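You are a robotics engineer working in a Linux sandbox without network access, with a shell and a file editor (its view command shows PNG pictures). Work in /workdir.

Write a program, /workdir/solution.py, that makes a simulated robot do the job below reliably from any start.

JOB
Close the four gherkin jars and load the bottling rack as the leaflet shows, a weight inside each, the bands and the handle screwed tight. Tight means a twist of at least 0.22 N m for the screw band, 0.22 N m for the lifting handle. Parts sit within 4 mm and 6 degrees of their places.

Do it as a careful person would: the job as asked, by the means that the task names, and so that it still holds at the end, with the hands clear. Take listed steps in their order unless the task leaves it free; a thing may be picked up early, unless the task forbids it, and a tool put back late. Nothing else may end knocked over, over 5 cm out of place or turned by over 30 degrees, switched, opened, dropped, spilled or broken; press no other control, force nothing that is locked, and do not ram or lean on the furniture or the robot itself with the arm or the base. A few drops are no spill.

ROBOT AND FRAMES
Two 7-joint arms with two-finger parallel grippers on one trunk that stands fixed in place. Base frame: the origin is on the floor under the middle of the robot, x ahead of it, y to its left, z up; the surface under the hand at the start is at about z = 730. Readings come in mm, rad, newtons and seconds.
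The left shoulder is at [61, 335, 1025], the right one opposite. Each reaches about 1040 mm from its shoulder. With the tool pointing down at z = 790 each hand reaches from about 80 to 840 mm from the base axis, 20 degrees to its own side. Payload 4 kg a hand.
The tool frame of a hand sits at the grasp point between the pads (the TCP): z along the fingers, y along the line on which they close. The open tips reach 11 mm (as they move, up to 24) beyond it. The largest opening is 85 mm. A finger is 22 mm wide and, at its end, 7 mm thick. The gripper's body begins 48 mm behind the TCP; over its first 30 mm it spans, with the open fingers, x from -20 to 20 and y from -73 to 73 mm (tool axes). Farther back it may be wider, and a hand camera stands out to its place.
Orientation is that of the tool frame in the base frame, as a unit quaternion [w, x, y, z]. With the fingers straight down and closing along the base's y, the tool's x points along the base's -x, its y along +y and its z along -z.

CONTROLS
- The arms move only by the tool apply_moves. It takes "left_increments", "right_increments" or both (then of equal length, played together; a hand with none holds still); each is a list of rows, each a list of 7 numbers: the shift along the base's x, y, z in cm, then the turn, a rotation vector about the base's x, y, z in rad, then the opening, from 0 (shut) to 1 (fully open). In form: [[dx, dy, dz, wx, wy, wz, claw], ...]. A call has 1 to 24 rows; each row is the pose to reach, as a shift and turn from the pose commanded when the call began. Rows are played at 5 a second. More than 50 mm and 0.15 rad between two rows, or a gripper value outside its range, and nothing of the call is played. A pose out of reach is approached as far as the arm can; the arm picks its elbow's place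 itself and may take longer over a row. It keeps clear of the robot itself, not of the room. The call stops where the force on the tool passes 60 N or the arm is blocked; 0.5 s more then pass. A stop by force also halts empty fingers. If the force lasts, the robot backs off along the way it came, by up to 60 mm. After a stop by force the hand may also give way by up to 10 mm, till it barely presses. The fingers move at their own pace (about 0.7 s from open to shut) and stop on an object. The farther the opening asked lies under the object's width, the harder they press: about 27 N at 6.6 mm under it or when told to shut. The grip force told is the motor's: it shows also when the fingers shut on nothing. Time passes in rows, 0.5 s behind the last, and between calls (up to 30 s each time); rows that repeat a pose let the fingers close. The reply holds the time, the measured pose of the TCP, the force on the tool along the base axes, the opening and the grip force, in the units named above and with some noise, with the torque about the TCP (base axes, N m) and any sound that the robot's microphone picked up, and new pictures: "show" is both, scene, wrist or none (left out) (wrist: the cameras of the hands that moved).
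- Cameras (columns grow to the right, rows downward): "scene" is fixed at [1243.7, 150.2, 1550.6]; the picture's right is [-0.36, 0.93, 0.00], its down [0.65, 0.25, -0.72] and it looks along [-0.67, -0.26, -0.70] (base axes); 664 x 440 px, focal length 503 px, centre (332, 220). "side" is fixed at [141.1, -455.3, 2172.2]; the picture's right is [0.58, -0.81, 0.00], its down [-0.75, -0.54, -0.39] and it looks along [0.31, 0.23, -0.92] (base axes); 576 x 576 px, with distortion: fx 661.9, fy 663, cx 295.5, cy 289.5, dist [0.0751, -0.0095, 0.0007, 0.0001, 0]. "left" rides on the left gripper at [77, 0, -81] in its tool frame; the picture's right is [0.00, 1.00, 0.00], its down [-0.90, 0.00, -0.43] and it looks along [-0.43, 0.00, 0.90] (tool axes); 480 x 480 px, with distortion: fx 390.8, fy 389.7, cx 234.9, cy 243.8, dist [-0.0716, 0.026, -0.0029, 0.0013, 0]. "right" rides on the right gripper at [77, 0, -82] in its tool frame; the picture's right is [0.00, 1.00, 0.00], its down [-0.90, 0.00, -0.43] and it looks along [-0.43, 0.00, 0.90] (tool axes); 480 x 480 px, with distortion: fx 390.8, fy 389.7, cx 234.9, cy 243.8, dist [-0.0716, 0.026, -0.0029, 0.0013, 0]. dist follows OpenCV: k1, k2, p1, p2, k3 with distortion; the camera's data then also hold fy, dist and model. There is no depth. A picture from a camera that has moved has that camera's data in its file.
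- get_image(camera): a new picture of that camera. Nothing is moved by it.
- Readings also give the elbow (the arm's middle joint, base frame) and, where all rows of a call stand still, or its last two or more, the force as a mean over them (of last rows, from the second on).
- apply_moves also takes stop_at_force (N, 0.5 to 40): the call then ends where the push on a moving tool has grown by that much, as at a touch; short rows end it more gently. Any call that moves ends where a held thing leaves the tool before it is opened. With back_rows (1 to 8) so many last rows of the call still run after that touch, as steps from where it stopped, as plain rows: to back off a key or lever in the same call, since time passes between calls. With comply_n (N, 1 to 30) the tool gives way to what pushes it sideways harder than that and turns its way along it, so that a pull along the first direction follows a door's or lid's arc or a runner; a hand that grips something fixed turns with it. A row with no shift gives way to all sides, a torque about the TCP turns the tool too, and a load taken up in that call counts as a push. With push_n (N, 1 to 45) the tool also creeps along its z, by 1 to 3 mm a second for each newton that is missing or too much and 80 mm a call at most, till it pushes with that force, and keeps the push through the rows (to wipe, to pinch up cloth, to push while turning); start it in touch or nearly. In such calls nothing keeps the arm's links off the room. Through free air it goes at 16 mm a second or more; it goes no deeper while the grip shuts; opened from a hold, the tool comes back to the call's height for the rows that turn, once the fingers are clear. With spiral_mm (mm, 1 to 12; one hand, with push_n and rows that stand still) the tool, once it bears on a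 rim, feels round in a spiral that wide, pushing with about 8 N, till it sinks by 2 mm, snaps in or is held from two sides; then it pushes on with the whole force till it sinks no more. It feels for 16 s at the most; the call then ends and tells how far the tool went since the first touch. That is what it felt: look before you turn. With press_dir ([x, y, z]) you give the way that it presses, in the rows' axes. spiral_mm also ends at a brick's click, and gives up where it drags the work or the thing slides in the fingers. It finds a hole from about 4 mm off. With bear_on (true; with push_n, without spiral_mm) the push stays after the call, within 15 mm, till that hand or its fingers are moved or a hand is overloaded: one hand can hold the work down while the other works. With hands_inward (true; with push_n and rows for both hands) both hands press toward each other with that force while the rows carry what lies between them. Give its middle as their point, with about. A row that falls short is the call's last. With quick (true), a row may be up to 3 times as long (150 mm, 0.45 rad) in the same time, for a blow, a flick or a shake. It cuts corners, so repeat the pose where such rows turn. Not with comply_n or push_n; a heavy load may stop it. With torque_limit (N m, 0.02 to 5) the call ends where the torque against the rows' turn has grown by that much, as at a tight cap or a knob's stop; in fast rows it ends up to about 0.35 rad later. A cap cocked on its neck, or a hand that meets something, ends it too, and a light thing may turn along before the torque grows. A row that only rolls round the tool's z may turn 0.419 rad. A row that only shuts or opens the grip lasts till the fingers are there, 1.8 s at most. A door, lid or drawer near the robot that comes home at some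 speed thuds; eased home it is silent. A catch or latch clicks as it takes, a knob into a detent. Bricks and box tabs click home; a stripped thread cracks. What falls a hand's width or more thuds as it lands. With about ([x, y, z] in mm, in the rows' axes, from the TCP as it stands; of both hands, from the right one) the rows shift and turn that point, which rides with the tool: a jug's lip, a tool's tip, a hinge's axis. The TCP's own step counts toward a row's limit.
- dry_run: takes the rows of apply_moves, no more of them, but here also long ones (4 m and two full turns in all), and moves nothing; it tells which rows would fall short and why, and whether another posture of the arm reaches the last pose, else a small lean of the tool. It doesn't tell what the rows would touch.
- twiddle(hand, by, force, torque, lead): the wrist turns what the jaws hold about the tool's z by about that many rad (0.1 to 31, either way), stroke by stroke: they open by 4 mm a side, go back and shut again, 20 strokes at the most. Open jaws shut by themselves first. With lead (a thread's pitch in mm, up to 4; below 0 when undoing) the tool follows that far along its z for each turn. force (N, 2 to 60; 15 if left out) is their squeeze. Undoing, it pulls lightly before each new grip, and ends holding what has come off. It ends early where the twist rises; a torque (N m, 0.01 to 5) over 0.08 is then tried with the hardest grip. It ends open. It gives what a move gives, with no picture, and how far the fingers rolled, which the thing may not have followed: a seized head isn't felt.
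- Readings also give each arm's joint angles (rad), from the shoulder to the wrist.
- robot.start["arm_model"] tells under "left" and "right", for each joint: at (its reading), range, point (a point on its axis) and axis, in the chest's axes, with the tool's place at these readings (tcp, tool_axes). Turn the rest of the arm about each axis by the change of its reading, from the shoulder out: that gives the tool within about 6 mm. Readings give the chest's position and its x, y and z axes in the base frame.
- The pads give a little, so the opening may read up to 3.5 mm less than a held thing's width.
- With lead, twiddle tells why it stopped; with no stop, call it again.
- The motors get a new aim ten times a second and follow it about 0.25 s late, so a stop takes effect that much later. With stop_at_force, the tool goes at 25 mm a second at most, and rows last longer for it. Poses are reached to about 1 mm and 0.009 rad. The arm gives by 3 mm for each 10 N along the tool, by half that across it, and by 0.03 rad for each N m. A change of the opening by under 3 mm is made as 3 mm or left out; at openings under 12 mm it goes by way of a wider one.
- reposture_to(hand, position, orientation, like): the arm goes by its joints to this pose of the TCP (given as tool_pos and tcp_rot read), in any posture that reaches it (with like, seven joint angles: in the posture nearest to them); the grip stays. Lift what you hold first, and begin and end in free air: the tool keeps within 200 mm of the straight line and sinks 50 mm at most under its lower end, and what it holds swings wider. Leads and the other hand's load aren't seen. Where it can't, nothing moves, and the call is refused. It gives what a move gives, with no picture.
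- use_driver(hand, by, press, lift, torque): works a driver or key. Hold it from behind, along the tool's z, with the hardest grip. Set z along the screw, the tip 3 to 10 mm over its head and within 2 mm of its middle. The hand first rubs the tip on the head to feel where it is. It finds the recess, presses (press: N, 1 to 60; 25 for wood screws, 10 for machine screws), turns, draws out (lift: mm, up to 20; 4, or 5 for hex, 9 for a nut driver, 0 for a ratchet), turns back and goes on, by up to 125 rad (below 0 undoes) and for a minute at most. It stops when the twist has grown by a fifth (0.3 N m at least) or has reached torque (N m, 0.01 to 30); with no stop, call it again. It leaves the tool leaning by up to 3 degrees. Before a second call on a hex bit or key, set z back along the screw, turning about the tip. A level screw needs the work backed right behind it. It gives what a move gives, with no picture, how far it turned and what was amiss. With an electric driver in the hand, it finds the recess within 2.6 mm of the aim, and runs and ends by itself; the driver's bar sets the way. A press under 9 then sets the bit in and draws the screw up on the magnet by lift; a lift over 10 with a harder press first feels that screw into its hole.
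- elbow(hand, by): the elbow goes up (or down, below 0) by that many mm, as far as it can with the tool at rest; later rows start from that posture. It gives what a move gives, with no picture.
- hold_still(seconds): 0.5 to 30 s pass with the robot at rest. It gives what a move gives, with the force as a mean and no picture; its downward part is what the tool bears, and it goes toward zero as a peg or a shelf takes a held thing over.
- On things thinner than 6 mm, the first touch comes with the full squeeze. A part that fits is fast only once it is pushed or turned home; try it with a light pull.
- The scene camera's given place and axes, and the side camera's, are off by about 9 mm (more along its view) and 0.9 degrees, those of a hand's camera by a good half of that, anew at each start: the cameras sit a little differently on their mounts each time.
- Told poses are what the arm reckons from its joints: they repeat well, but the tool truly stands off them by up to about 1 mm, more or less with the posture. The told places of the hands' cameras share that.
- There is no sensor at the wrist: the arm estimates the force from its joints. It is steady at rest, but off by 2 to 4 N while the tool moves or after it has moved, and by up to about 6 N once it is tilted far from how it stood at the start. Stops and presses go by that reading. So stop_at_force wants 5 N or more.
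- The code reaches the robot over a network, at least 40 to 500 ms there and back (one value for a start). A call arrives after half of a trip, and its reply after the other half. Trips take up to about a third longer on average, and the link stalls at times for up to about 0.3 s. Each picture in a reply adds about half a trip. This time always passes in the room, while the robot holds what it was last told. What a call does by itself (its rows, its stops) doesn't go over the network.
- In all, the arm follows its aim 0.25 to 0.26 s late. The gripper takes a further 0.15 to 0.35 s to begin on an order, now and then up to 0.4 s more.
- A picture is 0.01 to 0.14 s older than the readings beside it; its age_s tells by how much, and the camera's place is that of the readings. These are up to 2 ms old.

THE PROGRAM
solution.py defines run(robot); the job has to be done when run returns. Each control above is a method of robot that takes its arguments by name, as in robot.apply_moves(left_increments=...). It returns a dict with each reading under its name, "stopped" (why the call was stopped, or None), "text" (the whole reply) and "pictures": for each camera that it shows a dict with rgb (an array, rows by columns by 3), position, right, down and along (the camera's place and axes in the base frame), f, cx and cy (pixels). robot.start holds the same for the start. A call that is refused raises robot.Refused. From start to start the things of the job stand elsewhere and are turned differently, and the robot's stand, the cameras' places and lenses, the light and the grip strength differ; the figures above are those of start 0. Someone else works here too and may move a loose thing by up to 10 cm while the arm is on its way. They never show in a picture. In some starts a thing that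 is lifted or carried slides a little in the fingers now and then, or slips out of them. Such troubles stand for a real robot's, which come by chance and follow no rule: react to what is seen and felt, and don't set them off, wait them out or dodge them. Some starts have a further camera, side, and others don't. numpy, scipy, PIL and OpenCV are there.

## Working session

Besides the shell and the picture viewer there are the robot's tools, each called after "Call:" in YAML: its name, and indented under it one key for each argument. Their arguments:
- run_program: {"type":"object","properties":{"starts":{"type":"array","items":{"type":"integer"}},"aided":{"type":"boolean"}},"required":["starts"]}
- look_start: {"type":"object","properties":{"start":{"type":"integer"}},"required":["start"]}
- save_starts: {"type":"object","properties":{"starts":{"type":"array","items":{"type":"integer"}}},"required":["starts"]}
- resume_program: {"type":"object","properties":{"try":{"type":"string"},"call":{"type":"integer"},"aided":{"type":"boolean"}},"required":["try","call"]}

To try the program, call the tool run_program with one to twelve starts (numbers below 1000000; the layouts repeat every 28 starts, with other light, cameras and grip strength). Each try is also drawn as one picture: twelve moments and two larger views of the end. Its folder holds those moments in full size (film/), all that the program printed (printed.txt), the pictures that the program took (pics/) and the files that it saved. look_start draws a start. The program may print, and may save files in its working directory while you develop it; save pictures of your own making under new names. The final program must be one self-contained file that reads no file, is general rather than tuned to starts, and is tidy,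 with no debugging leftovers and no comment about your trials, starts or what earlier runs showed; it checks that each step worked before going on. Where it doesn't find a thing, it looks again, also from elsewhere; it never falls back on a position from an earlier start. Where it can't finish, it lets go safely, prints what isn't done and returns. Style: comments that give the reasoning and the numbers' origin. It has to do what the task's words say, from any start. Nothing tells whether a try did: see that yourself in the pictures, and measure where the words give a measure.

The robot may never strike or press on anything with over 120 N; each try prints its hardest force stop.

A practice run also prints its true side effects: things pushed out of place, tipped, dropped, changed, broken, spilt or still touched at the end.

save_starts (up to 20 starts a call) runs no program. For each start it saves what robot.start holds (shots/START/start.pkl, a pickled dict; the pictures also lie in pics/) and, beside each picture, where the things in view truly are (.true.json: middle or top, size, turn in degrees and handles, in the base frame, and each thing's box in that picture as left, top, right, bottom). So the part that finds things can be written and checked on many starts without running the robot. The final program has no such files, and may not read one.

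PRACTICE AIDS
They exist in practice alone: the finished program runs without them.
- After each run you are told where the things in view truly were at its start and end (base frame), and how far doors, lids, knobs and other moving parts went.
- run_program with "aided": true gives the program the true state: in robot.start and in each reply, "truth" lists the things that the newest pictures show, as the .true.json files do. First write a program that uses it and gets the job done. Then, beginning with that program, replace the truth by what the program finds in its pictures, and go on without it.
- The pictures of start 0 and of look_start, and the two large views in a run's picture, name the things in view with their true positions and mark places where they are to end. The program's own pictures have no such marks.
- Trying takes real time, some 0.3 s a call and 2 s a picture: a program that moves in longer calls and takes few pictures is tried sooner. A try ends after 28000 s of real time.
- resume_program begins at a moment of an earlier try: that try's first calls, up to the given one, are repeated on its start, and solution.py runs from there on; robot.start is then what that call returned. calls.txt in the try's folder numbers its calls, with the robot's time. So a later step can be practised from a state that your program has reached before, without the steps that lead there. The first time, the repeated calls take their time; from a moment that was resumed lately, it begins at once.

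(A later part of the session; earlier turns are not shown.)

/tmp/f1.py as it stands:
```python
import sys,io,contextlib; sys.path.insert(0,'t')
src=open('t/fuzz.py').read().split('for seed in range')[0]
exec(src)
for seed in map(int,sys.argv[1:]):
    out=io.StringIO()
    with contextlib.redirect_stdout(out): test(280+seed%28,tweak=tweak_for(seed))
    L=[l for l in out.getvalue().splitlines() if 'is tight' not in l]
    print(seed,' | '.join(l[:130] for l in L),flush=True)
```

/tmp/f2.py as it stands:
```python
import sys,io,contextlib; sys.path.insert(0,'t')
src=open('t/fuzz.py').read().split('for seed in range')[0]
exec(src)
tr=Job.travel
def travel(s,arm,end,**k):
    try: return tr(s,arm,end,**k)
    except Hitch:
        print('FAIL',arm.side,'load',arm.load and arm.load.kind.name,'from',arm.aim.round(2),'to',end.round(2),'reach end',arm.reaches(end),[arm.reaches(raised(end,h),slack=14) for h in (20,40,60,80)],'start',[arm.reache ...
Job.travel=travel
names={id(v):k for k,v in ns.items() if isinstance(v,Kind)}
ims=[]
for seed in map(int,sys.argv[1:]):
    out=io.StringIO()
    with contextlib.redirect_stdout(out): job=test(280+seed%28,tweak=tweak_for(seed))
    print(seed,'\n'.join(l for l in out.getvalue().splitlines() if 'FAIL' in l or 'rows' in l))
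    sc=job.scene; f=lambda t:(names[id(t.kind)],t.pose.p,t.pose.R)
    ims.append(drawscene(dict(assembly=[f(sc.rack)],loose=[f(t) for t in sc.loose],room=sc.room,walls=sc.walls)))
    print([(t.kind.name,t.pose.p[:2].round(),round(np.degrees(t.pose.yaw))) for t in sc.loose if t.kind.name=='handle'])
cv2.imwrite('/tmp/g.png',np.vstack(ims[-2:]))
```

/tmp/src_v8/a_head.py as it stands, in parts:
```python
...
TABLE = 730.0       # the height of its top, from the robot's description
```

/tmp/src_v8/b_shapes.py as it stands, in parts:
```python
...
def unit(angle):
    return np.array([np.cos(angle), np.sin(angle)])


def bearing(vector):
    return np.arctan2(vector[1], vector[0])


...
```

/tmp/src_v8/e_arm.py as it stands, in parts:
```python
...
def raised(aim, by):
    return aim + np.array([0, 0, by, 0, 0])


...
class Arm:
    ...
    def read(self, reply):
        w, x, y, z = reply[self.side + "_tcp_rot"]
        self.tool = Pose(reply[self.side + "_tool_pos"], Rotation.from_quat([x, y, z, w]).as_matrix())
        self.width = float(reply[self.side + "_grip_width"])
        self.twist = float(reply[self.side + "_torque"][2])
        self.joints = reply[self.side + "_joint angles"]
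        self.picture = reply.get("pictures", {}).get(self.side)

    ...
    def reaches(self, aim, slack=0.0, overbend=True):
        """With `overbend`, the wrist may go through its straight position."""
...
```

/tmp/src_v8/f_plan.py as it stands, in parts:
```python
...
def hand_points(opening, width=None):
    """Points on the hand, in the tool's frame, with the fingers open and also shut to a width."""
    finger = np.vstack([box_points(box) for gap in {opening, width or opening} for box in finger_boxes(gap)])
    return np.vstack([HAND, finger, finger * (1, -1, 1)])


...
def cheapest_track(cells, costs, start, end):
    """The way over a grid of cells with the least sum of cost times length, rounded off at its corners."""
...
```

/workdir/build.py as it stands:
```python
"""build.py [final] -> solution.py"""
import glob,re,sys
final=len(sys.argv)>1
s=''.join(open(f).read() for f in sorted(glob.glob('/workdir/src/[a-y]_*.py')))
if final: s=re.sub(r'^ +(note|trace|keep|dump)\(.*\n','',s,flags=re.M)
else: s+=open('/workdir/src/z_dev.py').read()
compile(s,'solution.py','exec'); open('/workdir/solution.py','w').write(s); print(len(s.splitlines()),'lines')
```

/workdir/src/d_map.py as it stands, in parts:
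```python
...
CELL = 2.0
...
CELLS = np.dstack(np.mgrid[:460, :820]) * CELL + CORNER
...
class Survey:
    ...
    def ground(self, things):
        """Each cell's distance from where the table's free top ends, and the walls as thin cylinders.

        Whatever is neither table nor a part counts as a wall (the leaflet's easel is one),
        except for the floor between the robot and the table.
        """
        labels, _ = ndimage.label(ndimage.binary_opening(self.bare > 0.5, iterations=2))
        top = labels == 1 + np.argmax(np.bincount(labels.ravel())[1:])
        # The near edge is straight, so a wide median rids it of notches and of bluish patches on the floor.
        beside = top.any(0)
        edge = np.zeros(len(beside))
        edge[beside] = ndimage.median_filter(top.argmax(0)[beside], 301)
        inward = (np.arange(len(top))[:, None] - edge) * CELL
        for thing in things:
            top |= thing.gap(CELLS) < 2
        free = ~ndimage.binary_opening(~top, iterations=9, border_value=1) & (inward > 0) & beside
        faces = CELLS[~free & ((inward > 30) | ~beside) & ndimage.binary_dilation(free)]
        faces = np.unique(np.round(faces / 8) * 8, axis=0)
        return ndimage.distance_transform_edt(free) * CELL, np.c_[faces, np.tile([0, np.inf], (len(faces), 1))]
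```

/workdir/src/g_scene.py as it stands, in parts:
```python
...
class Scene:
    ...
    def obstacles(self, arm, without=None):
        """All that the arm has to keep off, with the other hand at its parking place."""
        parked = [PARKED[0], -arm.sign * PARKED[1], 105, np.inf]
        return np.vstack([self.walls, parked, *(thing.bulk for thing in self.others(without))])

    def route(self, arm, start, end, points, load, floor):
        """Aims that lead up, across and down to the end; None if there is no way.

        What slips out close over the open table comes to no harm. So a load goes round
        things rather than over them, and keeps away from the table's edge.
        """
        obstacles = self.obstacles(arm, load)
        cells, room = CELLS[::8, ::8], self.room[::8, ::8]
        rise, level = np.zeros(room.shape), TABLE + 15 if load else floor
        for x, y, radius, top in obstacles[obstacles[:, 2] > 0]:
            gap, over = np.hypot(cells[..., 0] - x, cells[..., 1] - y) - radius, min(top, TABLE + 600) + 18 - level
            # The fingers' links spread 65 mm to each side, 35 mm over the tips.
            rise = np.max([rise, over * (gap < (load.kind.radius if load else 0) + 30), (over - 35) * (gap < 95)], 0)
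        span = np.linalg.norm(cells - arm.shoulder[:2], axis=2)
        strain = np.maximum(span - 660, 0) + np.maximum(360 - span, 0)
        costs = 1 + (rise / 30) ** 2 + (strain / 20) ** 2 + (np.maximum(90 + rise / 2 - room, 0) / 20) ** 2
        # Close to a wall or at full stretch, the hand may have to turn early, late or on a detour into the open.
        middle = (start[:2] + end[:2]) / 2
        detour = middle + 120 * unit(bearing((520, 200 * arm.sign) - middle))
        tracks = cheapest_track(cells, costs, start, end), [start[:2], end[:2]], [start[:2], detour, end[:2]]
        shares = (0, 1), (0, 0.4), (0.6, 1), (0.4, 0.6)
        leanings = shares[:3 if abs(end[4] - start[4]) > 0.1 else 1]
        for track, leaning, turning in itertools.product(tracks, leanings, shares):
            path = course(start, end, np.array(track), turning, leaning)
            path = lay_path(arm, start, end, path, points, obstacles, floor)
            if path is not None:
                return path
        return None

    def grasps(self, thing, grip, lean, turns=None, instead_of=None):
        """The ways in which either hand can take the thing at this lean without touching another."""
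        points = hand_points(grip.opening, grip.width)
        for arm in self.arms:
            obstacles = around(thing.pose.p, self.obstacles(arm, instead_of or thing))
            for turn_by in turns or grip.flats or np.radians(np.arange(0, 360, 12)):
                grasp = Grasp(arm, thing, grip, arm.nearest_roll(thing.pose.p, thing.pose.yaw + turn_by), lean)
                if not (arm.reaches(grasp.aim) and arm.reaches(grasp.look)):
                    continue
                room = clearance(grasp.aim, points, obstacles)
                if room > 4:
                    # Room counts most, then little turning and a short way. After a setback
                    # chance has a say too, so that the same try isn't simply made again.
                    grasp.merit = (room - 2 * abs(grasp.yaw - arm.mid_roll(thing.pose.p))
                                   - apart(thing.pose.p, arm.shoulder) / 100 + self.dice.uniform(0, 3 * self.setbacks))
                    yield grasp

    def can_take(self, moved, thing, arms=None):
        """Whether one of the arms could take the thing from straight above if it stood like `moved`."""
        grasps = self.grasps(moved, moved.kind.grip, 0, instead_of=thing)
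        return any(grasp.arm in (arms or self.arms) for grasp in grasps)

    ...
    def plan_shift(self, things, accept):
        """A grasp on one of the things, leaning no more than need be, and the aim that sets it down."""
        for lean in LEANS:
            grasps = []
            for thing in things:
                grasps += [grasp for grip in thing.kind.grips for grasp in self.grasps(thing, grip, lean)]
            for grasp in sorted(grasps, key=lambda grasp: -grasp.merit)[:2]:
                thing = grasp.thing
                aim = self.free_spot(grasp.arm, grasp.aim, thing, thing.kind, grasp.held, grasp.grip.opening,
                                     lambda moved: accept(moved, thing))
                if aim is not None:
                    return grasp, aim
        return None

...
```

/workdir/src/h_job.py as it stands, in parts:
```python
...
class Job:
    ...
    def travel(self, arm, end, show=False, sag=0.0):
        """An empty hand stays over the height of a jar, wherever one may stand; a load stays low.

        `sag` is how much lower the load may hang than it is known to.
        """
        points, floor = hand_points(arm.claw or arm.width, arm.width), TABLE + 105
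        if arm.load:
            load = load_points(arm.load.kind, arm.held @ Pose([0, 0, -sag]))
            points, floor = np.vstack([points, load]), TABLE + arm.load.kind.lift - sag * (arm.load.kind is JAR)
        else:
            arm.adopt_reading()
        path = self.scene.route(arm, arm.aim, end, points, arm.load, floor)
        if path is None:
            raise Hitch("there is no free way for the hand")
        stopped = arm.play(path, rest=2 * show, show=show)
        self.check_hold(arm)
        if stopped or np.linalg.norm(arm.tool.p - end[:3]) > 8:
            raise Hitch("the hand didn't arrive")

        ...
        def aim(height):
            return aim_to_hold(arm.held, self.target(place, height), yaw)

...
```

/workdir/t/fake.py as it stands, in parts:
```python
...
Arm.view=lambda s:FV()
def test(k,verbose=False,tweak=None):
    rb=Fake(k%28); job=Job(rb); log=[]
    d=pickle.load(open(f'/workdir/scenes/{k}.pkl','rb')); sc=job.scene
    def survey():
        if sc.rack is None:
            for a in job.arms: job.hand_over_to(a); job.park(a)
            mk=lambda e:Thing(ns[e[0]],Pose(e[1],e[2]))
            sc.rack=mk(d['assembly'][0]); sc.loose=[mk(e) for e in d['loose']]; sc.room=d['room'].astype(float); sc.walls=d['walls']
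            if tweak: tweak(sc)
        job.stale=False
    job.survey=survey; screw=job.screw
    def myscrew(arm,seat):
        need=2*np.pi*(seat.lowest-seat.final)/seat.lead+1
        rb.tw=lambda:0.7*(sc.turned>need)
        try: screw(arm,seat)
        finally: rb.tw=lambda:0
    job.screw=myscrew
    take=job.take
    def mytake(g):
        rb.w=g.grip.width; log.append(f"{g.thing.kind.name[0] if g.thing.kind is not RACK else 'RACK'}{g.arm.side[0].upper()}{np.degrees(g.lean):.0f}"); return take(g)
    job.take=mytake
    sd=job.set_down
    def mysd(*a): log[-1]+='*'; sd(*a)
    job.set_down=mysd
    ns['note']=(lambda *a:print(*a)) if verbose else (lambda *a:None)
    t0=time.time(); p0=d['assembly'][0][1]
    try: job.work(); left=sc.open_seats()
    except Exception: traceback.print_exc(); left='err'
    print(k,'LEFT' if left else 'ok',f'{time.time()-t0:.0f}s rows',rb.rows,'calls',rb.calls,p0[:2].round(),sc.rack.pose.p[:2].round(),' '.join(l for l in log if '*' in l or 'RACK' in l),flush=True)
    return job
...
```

View /tmp/g.png

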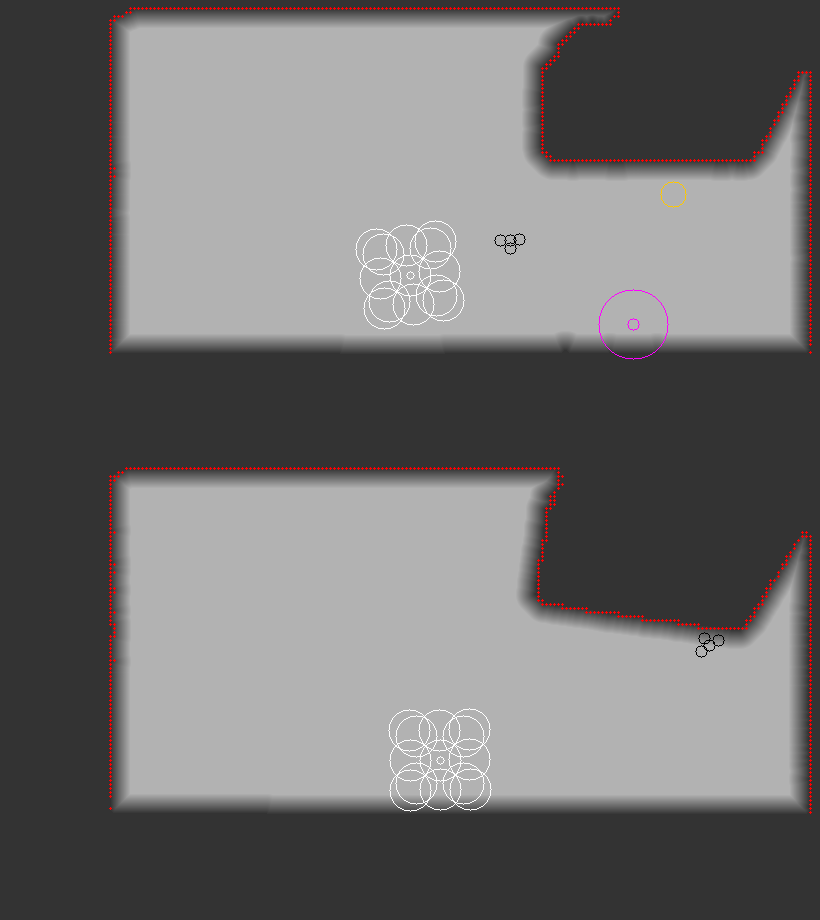

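```bash
cd /workdir && python3 - <<'E'
def sub(f,a,b):
    s=open(f).read(); assert s.count(a)==1,(f,a,s.count(a)); open(f,'w').write(s.replace(a,b))
sub('src/d_map.py','''        faces = CELLS[~free & ((inward > 30) | ~beside) & ndimage.binary_dilation(free)]
        faces = np.unique(np.round(faces / 8) * 8, axis=0)
        return ndimage.distance_transform_edt(free) * CELL, np.c_[faces, np.tile([0, np.inf], (len(faces), 1))]
''','''        # The cylinders are thick enough not to pass between the points that stand for a hand.
        faces = (np.abs(ndimage.distance_transform_edt(~free) * CELL - 7.5) < 1) & ((inward > 30) | ~beside)
        faces = np.unique(np.round(CELLS[faces] / 8) * 8, axis=0)
        return ndimage.distance_transform_edt(free) * CELL, np.c_[faces, np.tile([6, np.inf], (len(faces), 1))]
''')
sub('src/d_map.py','and the walls as thin cylinders.','and the walls as rows of cylinders.')
sub('src/g_scene.py','''        for x, y, radius, top in obstacles[obstacles[:, 2] > 0]:
''','''        for x, y, radius, top in obstacles[len(self.walls):]:
''')
sub('src/g_scene.py','''                if not (arm.reaches(grasp.aim) and arm.reaches(grasp.look)):
                    continue
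''','''                arrival = raised(grasp.aim, CRUISE - grip.tips)
                if not (arm.reaches(grasp.aim) and arm.reaches(grasp.look) and arm.reaches(arrival, slack=10)):
                    continue
''')
sub('src/g_scene.py','''LEANS = ''','''CRUISE = 105.0      # an empty hand's least height over the table on its way: above any jar
LEANS = ''')
sub('src/h_job.py','TABLE + 105','TABLE + CRUISE')
# old scene files: convert the walls
sub('t/fake.py',"sc.walls=d['walls']","sc.walls=thick(sc.room,d['walls'])")
sub('t/fake.py',"def test(k","""def thick(room,walls):
    if walls[0,2]: return walls
    from scipy.spatial import cKDTree
    f=CELLS[np.abs(ndimage.distance_transform_edt(room==0)*CELL-7.5)<1]
    f=f[cKDTree(walls[:,:2]).query(f)[0]<14]; f=np.unique(np.round(f/8)*8,axis=0)
    return np.c_[f,np.tile([6,np.inf],(len(f),1))]
def test(k""")
E
export PYTHONPATH=$PYTHONPATH:/workdir; python3 t/fake.py $(seq 280 307) | grep -v 'is tight'; python3 /tmp/f1.py 1 29 85 149 141 41
```

```text
280 ok 2s rows 3015 calls 341 [ 518. -120.] [510. -80.] RACKR0 jR12* jL12* jL24* hL0* hR50*
281 ok 3s rows 3147 calls 380 [799. -81.] [570.   0.] jR0* hR0* jL0* RACKR24 RACKR12 RACKR12 RACKR0 jL24* wL35* bR24* hR0* hR50*
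282 ok 2s rows 3050 calls 358 [660.   0.] [560. -10.] bR0* RACKR12 RACKR0 wL35* lL35* bR24* hR0* hR50*
283 ok 2s rows 3173 calls 372 [ 669. -117.] [550. -30.] lR0* lR0* jL0* RACKR0 RACKR0 jR24* jL35* wL12* hR0* hR50*
284 ok 2s rows 2951 calls 352 [765.  13.] [570.   0.] lL0* hR0* RACKR24 RACKR12 RACKR0 wL12* wL24* hR50*
285 ok 2s rows 2958 calls 347 [589. -91.] [510. -80.] hR0* RACKR0 jL35* lL12* bL12* bR12* hR0* hR50*
286 ok 2s rows 2884 calls 335 [629.   1.] [570.   0.] RACKR0 jL12* wL12* wL12* bL24* hR50*
287 ok 2s rows 2929 calls 346 [773.  89.] [550.  20.] jL0* wL0* RACKL24 RACKL12 RACKL0 jL24* lL12* hR50*
288 ok 2s rows 3047 calls 355 [604.  54.] [520.  60.] RACKR0 RACKR0 jL12* jL24* wL12* bL12* hR0* hR50*
289 ok 2s rows 2971 calls 350 [614. -12.] [570.   0.] jR0* jL0* RACKL0 jL12* jR24* lL12* hR0* hR50*
290 ok 2s rows 2797 calls 318 [ 595. -114.] [560. -10.] RACKR0 RACKR0 jL24* hR50*
291 ok 2s rows 2830 calls 316 [561. -35.] [561. -35.] jR12* hL0* hL50*
292 ok 2s rows 3003 calls 352 [ 659. -100.] [520. -60.] bR0* RACKR0 RACKR0 jL24* wR24* lR12* lL24* hR50*
293 ok 2s rows 3014 calls 346 [ 552. -121.] [520. -60.] lL0* RACKL0 jL24* wL24* wL24* hR0* hR50*
294 ok 2s rows 2984 calls 358 [ 706. -103.] [580.   0.] lL0* lL0* lL0* RACKR12 RACKR0 RACKR0 jL24* jL45* bR12* hR50*
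295 ok 2s rows 2932 calls 342 [614. -42.] [570.   0.] RACKR0 jL12* jL24* wR24* hR0* hR50*
296 ok 2s rows 2926 calls 341 [588. -56.] [550. -30.] lR0* RACKR0 jL12* wR12* hR0* hR50*
297 ok 2s rows 3188 calls 374 [820.  33.] [600.   0.] wL0* wR0* hR0* bL0* RACKL24 RACKL24 RACKL12 jL12* lL12* hR0* hR50*
298 ok 2s rows 2994 calls 349 [609.  29.] [530.  50.] lL0* hL0* RACKL0 RACKL0 jL12* wL24* hL50*
299 ok 2s rows 2897 calls 337 [630. -37.] [570.   0.] RACKR0 jL12* jL24* wL24* lL24* bR12* hR50*
300 ok 2s rows 2853 calls 329 [568. -30.] [568. -30.] jL12* jL12* bR12* hR0* hR50*
301 ok 2s rows 2913 calls 351 [ 605. -150.] [ 480. -110.] lR0* hR0* jR0* RACKR0 RACKR0 jL12* bR24* hR0* hR50*
302 ok 2s rows 2891 calls 341 [610. -51.] [550. -30.] jL0* wR0* RACKR0 jL12* wL35* bR24* hR50*
303 ok 3s rows 3109 calls 375 [712.  -5.] [570.   0.] wR0* wR0* lL0* RACKL12 RACKL0 jL12* jL12* lL12* bL35* hR0* hR50*
304 ok 2s rows 2775 calls 317 [588.  -9.] [588.  -9.] jL12* jL12* hR0* hR50*
305 ok 2s rows 3081 calls 363 [ 596. -166.] [ 490. -100.] wR0* RACKR0 RACKR0 jL12* jL12* jR24* bR24* hL24* hL50*
306 ok 2s rows 2973 calls 350 [657. -62.] [530. -50.] lL0* hR0* RACKR0 RACKR0 bR12* bR12* hR0* hR50*
307 ok 2s rows 3020 calls 356 [667. -36.] [570.   0.] wL0* wR0* RACKR0 RACKR0 jL12* lL24* hR0* hR50*
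1 281 ok 3s rows 3231 calls 387 [799. -81.] [570.   0.] jR0* hL0* jL0* RACKR24 RACKR12 RACKR12 RACKR0 jL24* wL12* bR24* hL0* hL50*
29 281 ok 3s rows 3202 calls 387 [799. -81.] [570.   0.] jR0* jL0* hR0* RACKR24 RACKR12 RACKR12 RACKR0 jL24* wL35* bR24* bR35* hR0* h
85 281 ok 3s rows 3095 calls 370 [799. -81.] [570.   0.] jR0* jL0* hR0* RACKR24 RACKR12 RACKR12 RACKR0 jL12* wL35* bR24* hR50*
149 289 ok 2s rows 3016 calls 347 [614. -12.] [570.   0.] jR0* jL0* RACKL0 jL12* jR24* lL12* hL50*
141 281 ok 3s rows 3117 calls 380 [799. -81.] [570.   0.] jR0* hR0* jL0* RACKL35 RACKL24 RACKL12 RACKL0 jL24* wL35* bR24* hR0* hR50*
41 Setback: no way is found to fetch the handle | Setback: no way is found to fetch the handle | Setback: no way is found to fetch the handle | Setback: no way is found to fetch the handle | Setback: no way is found to fetch the handle | 293 LEFT 2s rows 2342 calls 293 [ 552. -121.] [520. -60.] lL0* RACKL0 jL24* wL24* wL24*
```

```bash
cd /workdir && export PYTHONPATH=$PYTHONPATH:/workdir; (timeout 570 python3 t/fuzz.py 0 180 > /tmp/z1.txt 2>&1 & timeout 570 python3 t/fuzz.py 180 360 > /tmp/z2.txt 2>&1 & wait); cat /tmp/z1.txt /tmp/z2.txt | grep -v '^ ' | cut -c1-330
```

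```text
30 Setback: there is no free way for the hand | Setback: there is no free way for the hand | Setback: there is no free way for the hand | Setback: there is no free way for the hand | Setback: there is no free way for the hand | 282 LEFT 3s rows 1652 calls 214 [660.   0.] [560. -10.] bR0* RACKR12 RACKR0 wL35* lL35*
33 Setback: there is no free way for the hand | Setback: there is no free way for the hand | Setback: there is no free way for the hand | Setback: there is no free way for the hand | Setback: there is no free way for the hand | 285 LEFT 3s rows 426 calls 60 [589. -91.] [510. -80.] hR0* RACKR0 RACKR0
41 Setback: no way is found to fetch the handle | Setback: no way is found to fetch the handle | Setback: no way is found to fetch the handle | Setback: no way is found to fetch the handle | Setback: no way is found to fetch the handle | 293 LEFT 2s rows 2342 calls 293 [ 552. -121.] [520. -60.] lL0* RACKL0 jL24* wL24* wL24*
done
235 Setback: no way is found to fetch the handle | Setback: no way is found to fetch the handle | Setback: no way is found to fetch the handle | Setback: no way is found to fetch the handle | Setback: no way is found to fetch the handle | 291 LEFT 2s rows 2150 calls 262 [561. -35.] [561. -35.] jR12*
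done
```

```bash
cd /workdir && export PYTHONPATH=$PYTHONPATH:/workdir; sed -i 's/ims\[-2:\]/ims[-4:]/; s/cv2.imwrite(.*/grid.grid(ims,"\/tmp\/g.png",2)/' /tmp/f2.py; python3 /tmp/f2.py 30 33 235 41 | cut -c1-260
```

```text
30 FAIL right load None from [ 510.   -450.    970.     -3.39   -0.  ] to [ 8.2608e+02 -6.5480e+01  8.1986e+02 -3.3500e+00  4.2000e-01] reach end True [True, True, True, True] start [True, True, True, True, True]
FAIL right load None from [ 510.   -450.    970.     -3.39   -0.  ] to [ 8.2608e+02 -6.5480e+01  8.1986e+02 -3.3500e+00  4.2000e-01] reach end True [True, True, True, True] start [True, True, True, True, True]
FAIL right load None from [ 510.   -450.    970.     -3.39   -0.  ] to [ 8.2608e+02 -6.5480e+01  8.1986e+02 -3.3500e+00  4.2000e-01] reach end True [True, True, True, True] start [True, True, True, True, True]
FAIL right load None from [ 510.   -450.    970.     -3.39   -0.  ] to [ 8.2608e+02 -6.5480e+01  8.1986e+02 -3.3500e+00  4.2000e-01] reach end True [True, True, True, True] start [True, True, True, True, True]
FAIL right load None from [ 510.   -450.    970.     -3.39   -0.  ] to [ 8.2608e+02 -6.5480e+01  8.1986e+02 -3.3500e+00  4.2000e-01] reach end True [True, True, True, True] start [True, True, True, True, True]
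282 LEFT 2s rows 1652 calls 214 [660.   0.] [560. -10.] bR0* RACKR12 RACKR0 wL35* lL35*
[('handle', array([ 593., -159.]), -36)]
33 FAIL right load None from [ 510.   -450.    970.     -3.39    0.  ] to [ 8.7878e+02 -4.5350e+01  8.8901e+02 -3.1300e+00  6.1000e-01] reach end True [True, True, True, True] start [True, True, True, True, True]
FAIL right load None from [ 510.   -450.    970.     -3.39    0.  ] to [ 8.7878e+02 -4.5350e+01  8.8901e+02 -3.1300e+00  6.1000e-01] reach end True [True, True, True, True] start [True, True, True, True, True]
FAIL right load None from [ 510.   -450.    970.     -3.39    0.  ] to [ 8.7878e+02 -4.5350e+01  8.8901e+02 -3.1300e+00  6.1000e-01] reach end True [True, True, True, True] start [True, True, True, True, True]
FAIL right load None from [ 510.   -450.    970.     -3.39    0.  ] to [ 8.7878e+02 -4.5350e+01  8.8901e+02 -3.1300e+00  6.1000e-01] reach end True [True, True, True, True] start [True, True, True, True, True]
FAIL right load None from [ 510.   -450.    970.     -3.39    0.  ] to [ 8.7878e+02 -4.5350e+01  8.8901e+02 -3.1300e+00  6.1000e-01] reach end True [True, True, True, True] start [True, True, True, True, True]
285 LEFT 2s rows 426 calls 60 [589. -91.] [510. -80.] hR0* RACKR0 RACKR0
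[('handle', array([520., 180.]), -107)]
235 291 LEFT 1s rows 2150 calls 262 [561. -35.] [561. -35.] jR12*
[('handle', array([444., -49.]), -156)]
41 293 LEFT 1s rows 2342 calls 293 [ 552. -121.] [520. -60.] lL0* RACKL0 jL24* wL24* wL24*
[('handle', array([ 748., -599.]), 34)]
```

View /tmp/g.png

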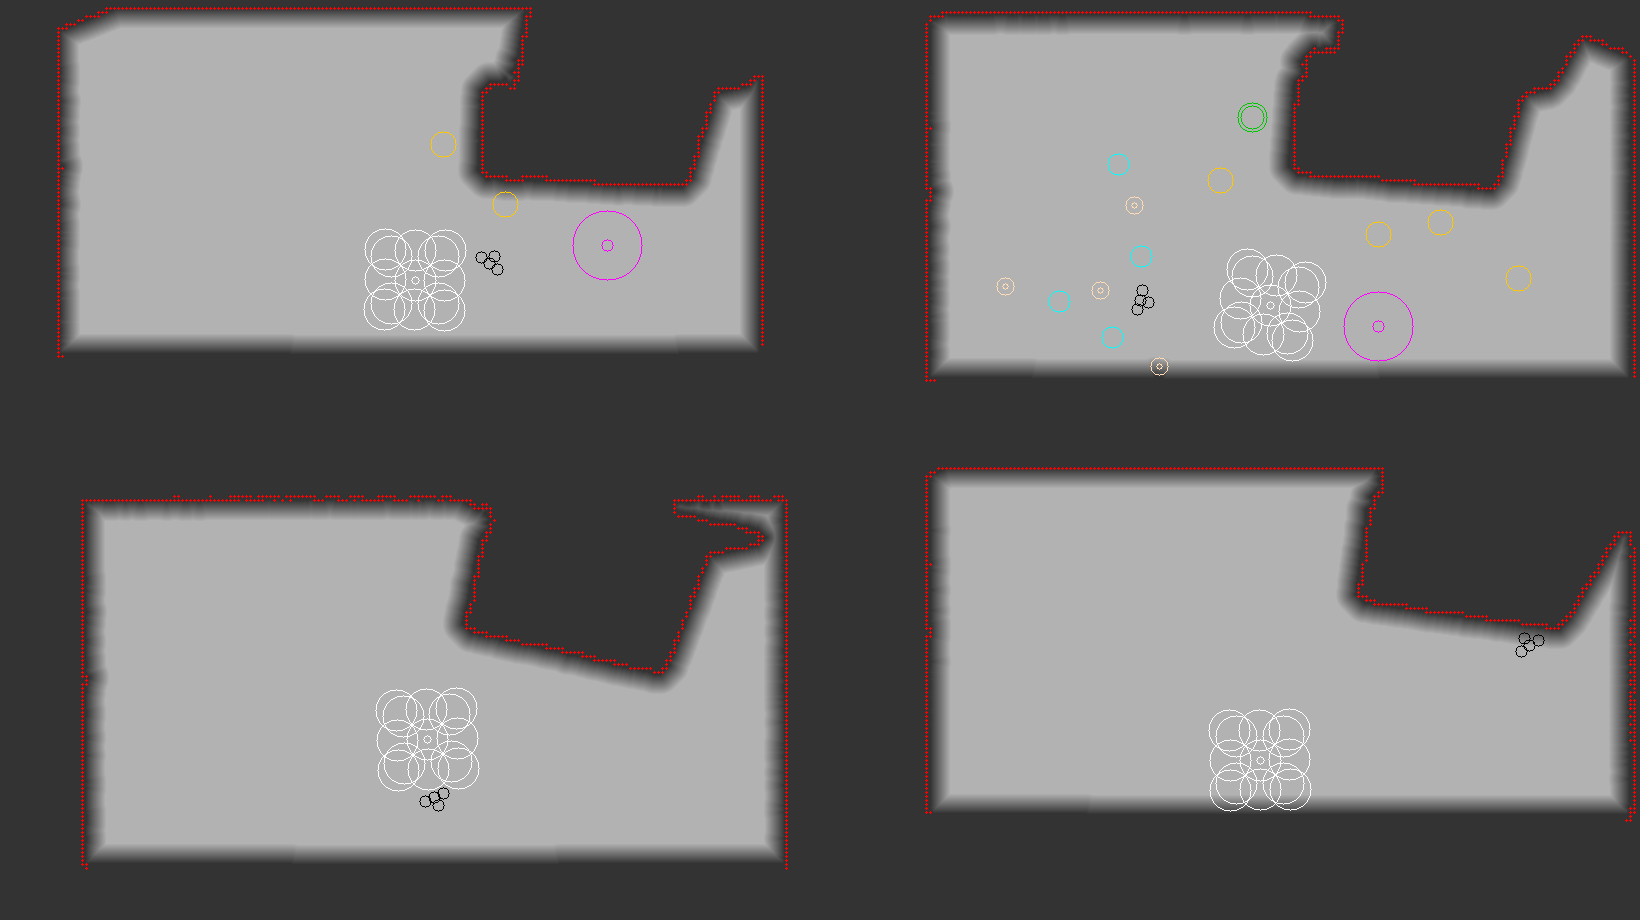

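```bash
cd /workdir && python3 - <<'E'
def sub(f,a,b):
    s=open(f).read(); assert s.count(a)==1,(f,a,s.count(a)); open(f,'w').write(s.replace(a,b))
sub('src/g_scene.py','''        # Close to a wall or at full stretch, the hand may have to turn early, late or on a detour into the open.
        middle = (start[:2] + end[:2]) / 2
        detour = middle + 120 * unit(bearing((520, 200 * arm.sign) - middle))
        tracks = cheapest_track(cells, costs, start, end), [start[:2], end[:2]], [start[:2], detour, end[:2]]
''','''        # Close to a wall or at full stretch, the hand may have to turn early, late or on a detour into the open,
        # or to back out or come in along the line of its camera.
        middle = (start[:2] + end[:2]) / 2
        detours = [middle, middle + 120 * unit(bearing((520, 200 * arm.sign) - middle)),
                   *(aim[:2] + 220 * unit(aim[3]) for aim in (start, end))]
        tracks = [cheapest_track(cells, costs, start, end), *([start[:2], detour, end[:2]] for detour in detours)]
''')
sub('src/g_scene.py','''            for grasp in sorted(grasps, key=lambda grasp: -grasp.merit)[:2]:
''','''            grasps.sort(key=lambda grasp: -grasp.merit)
            for grasp in itertools.islice(filter(self.gets_to, grasps), 2):
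''')
sub('src/g_scene.py','''    def can_take(self''','''    def gets_to(self, grasp):
        hand = hand_points(grasp.grip.opening)
        return self.route(grasp.arm, grasp.arm.aim, grasp.look, hand, None, TABLE + CRUISE) is not None

    def can_take(self''')
E
export PYTHONPATH=$PYTHONPATH:/workdir; python3 /tmp/f1.py 30 33; (timeout 560 python3 t/fuzz.py 0 180 > /tmp/z1.txt 2>&1 & timeout 560 python3 t/fuzz.py 360 540 > /tmp/z2.txt 2>&1 & wait); cat /tmp/z1.txt /tmp/z2.txt | grep -v '^ ' | cut -c1-330
```

```text
30 282 ok 3s rows 3088 calls 363 [660.   0.] [560. -10.] bR0* RACKR12 RACKR0 wL35* lL35* bR24* bR35* hR0* hL50*
33 285 ok 2s rows 3004 calls 352 [589. -91.] [510. -80.] hR0* RACKR0 RACKR0 jR35* lL12* bL12* bR12* hL50*
41 Setback: no way is found to fetch the handle | Setback: no way is found to fetch the handle | Setback: no way is found to fetch the handle | Setback: no way is found to fetch the handle | Setback: no way is found to fetch the handle | 293 LEFT 1s rows 2342 calls 293 [ 552. -121.] [520. -60.] lL0* RACKL0 jL24* wL24* wL24*
done
445 Setback: no way is found to fetch the band | Setback: no way is found to fetch the band | Setback: no way is found to fetch the band | Setback: no way is found to fetch the band | Setback: no way is found to fetch the band | 305 LEFT 2s rows 2032 calls 259 [ 596. -166.] [ 490. -100.] wR0* RACKR0 RACKR0 jL12* jL12* jR24*
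done
```

```bash
cd /workdir && export PYTHONPATH=$PYTHONPATH:/workdir; python3 /tmp/f2.py 445 | cut -c1-260
```

```text
445 305 LEFT 3s rows 2032 calls 259 [ 596. -166.] [ 490. -100.] wR0* RACKR0 RACKR0 jL12* jL12* jR24*
[('handle', array([474.,  35.]), 80)]
```

View /tmp/g.png

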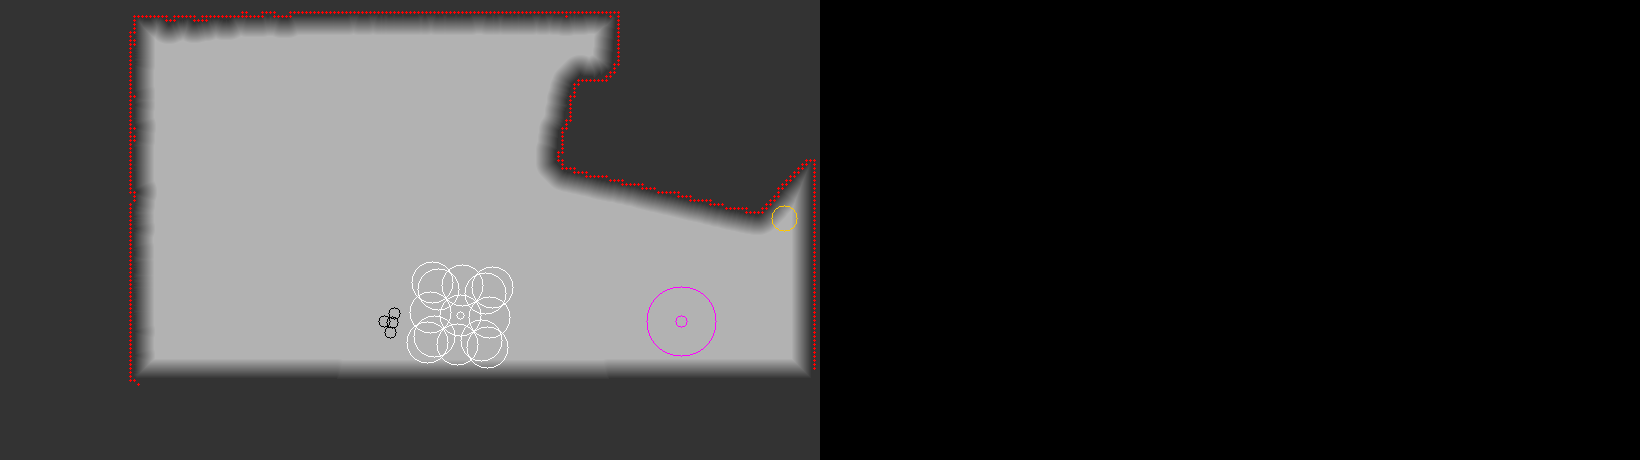

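```bash
cd /workdir && cp -r src /tmp/src_v9 && python3 build.py
```

```text
1822 lines
```

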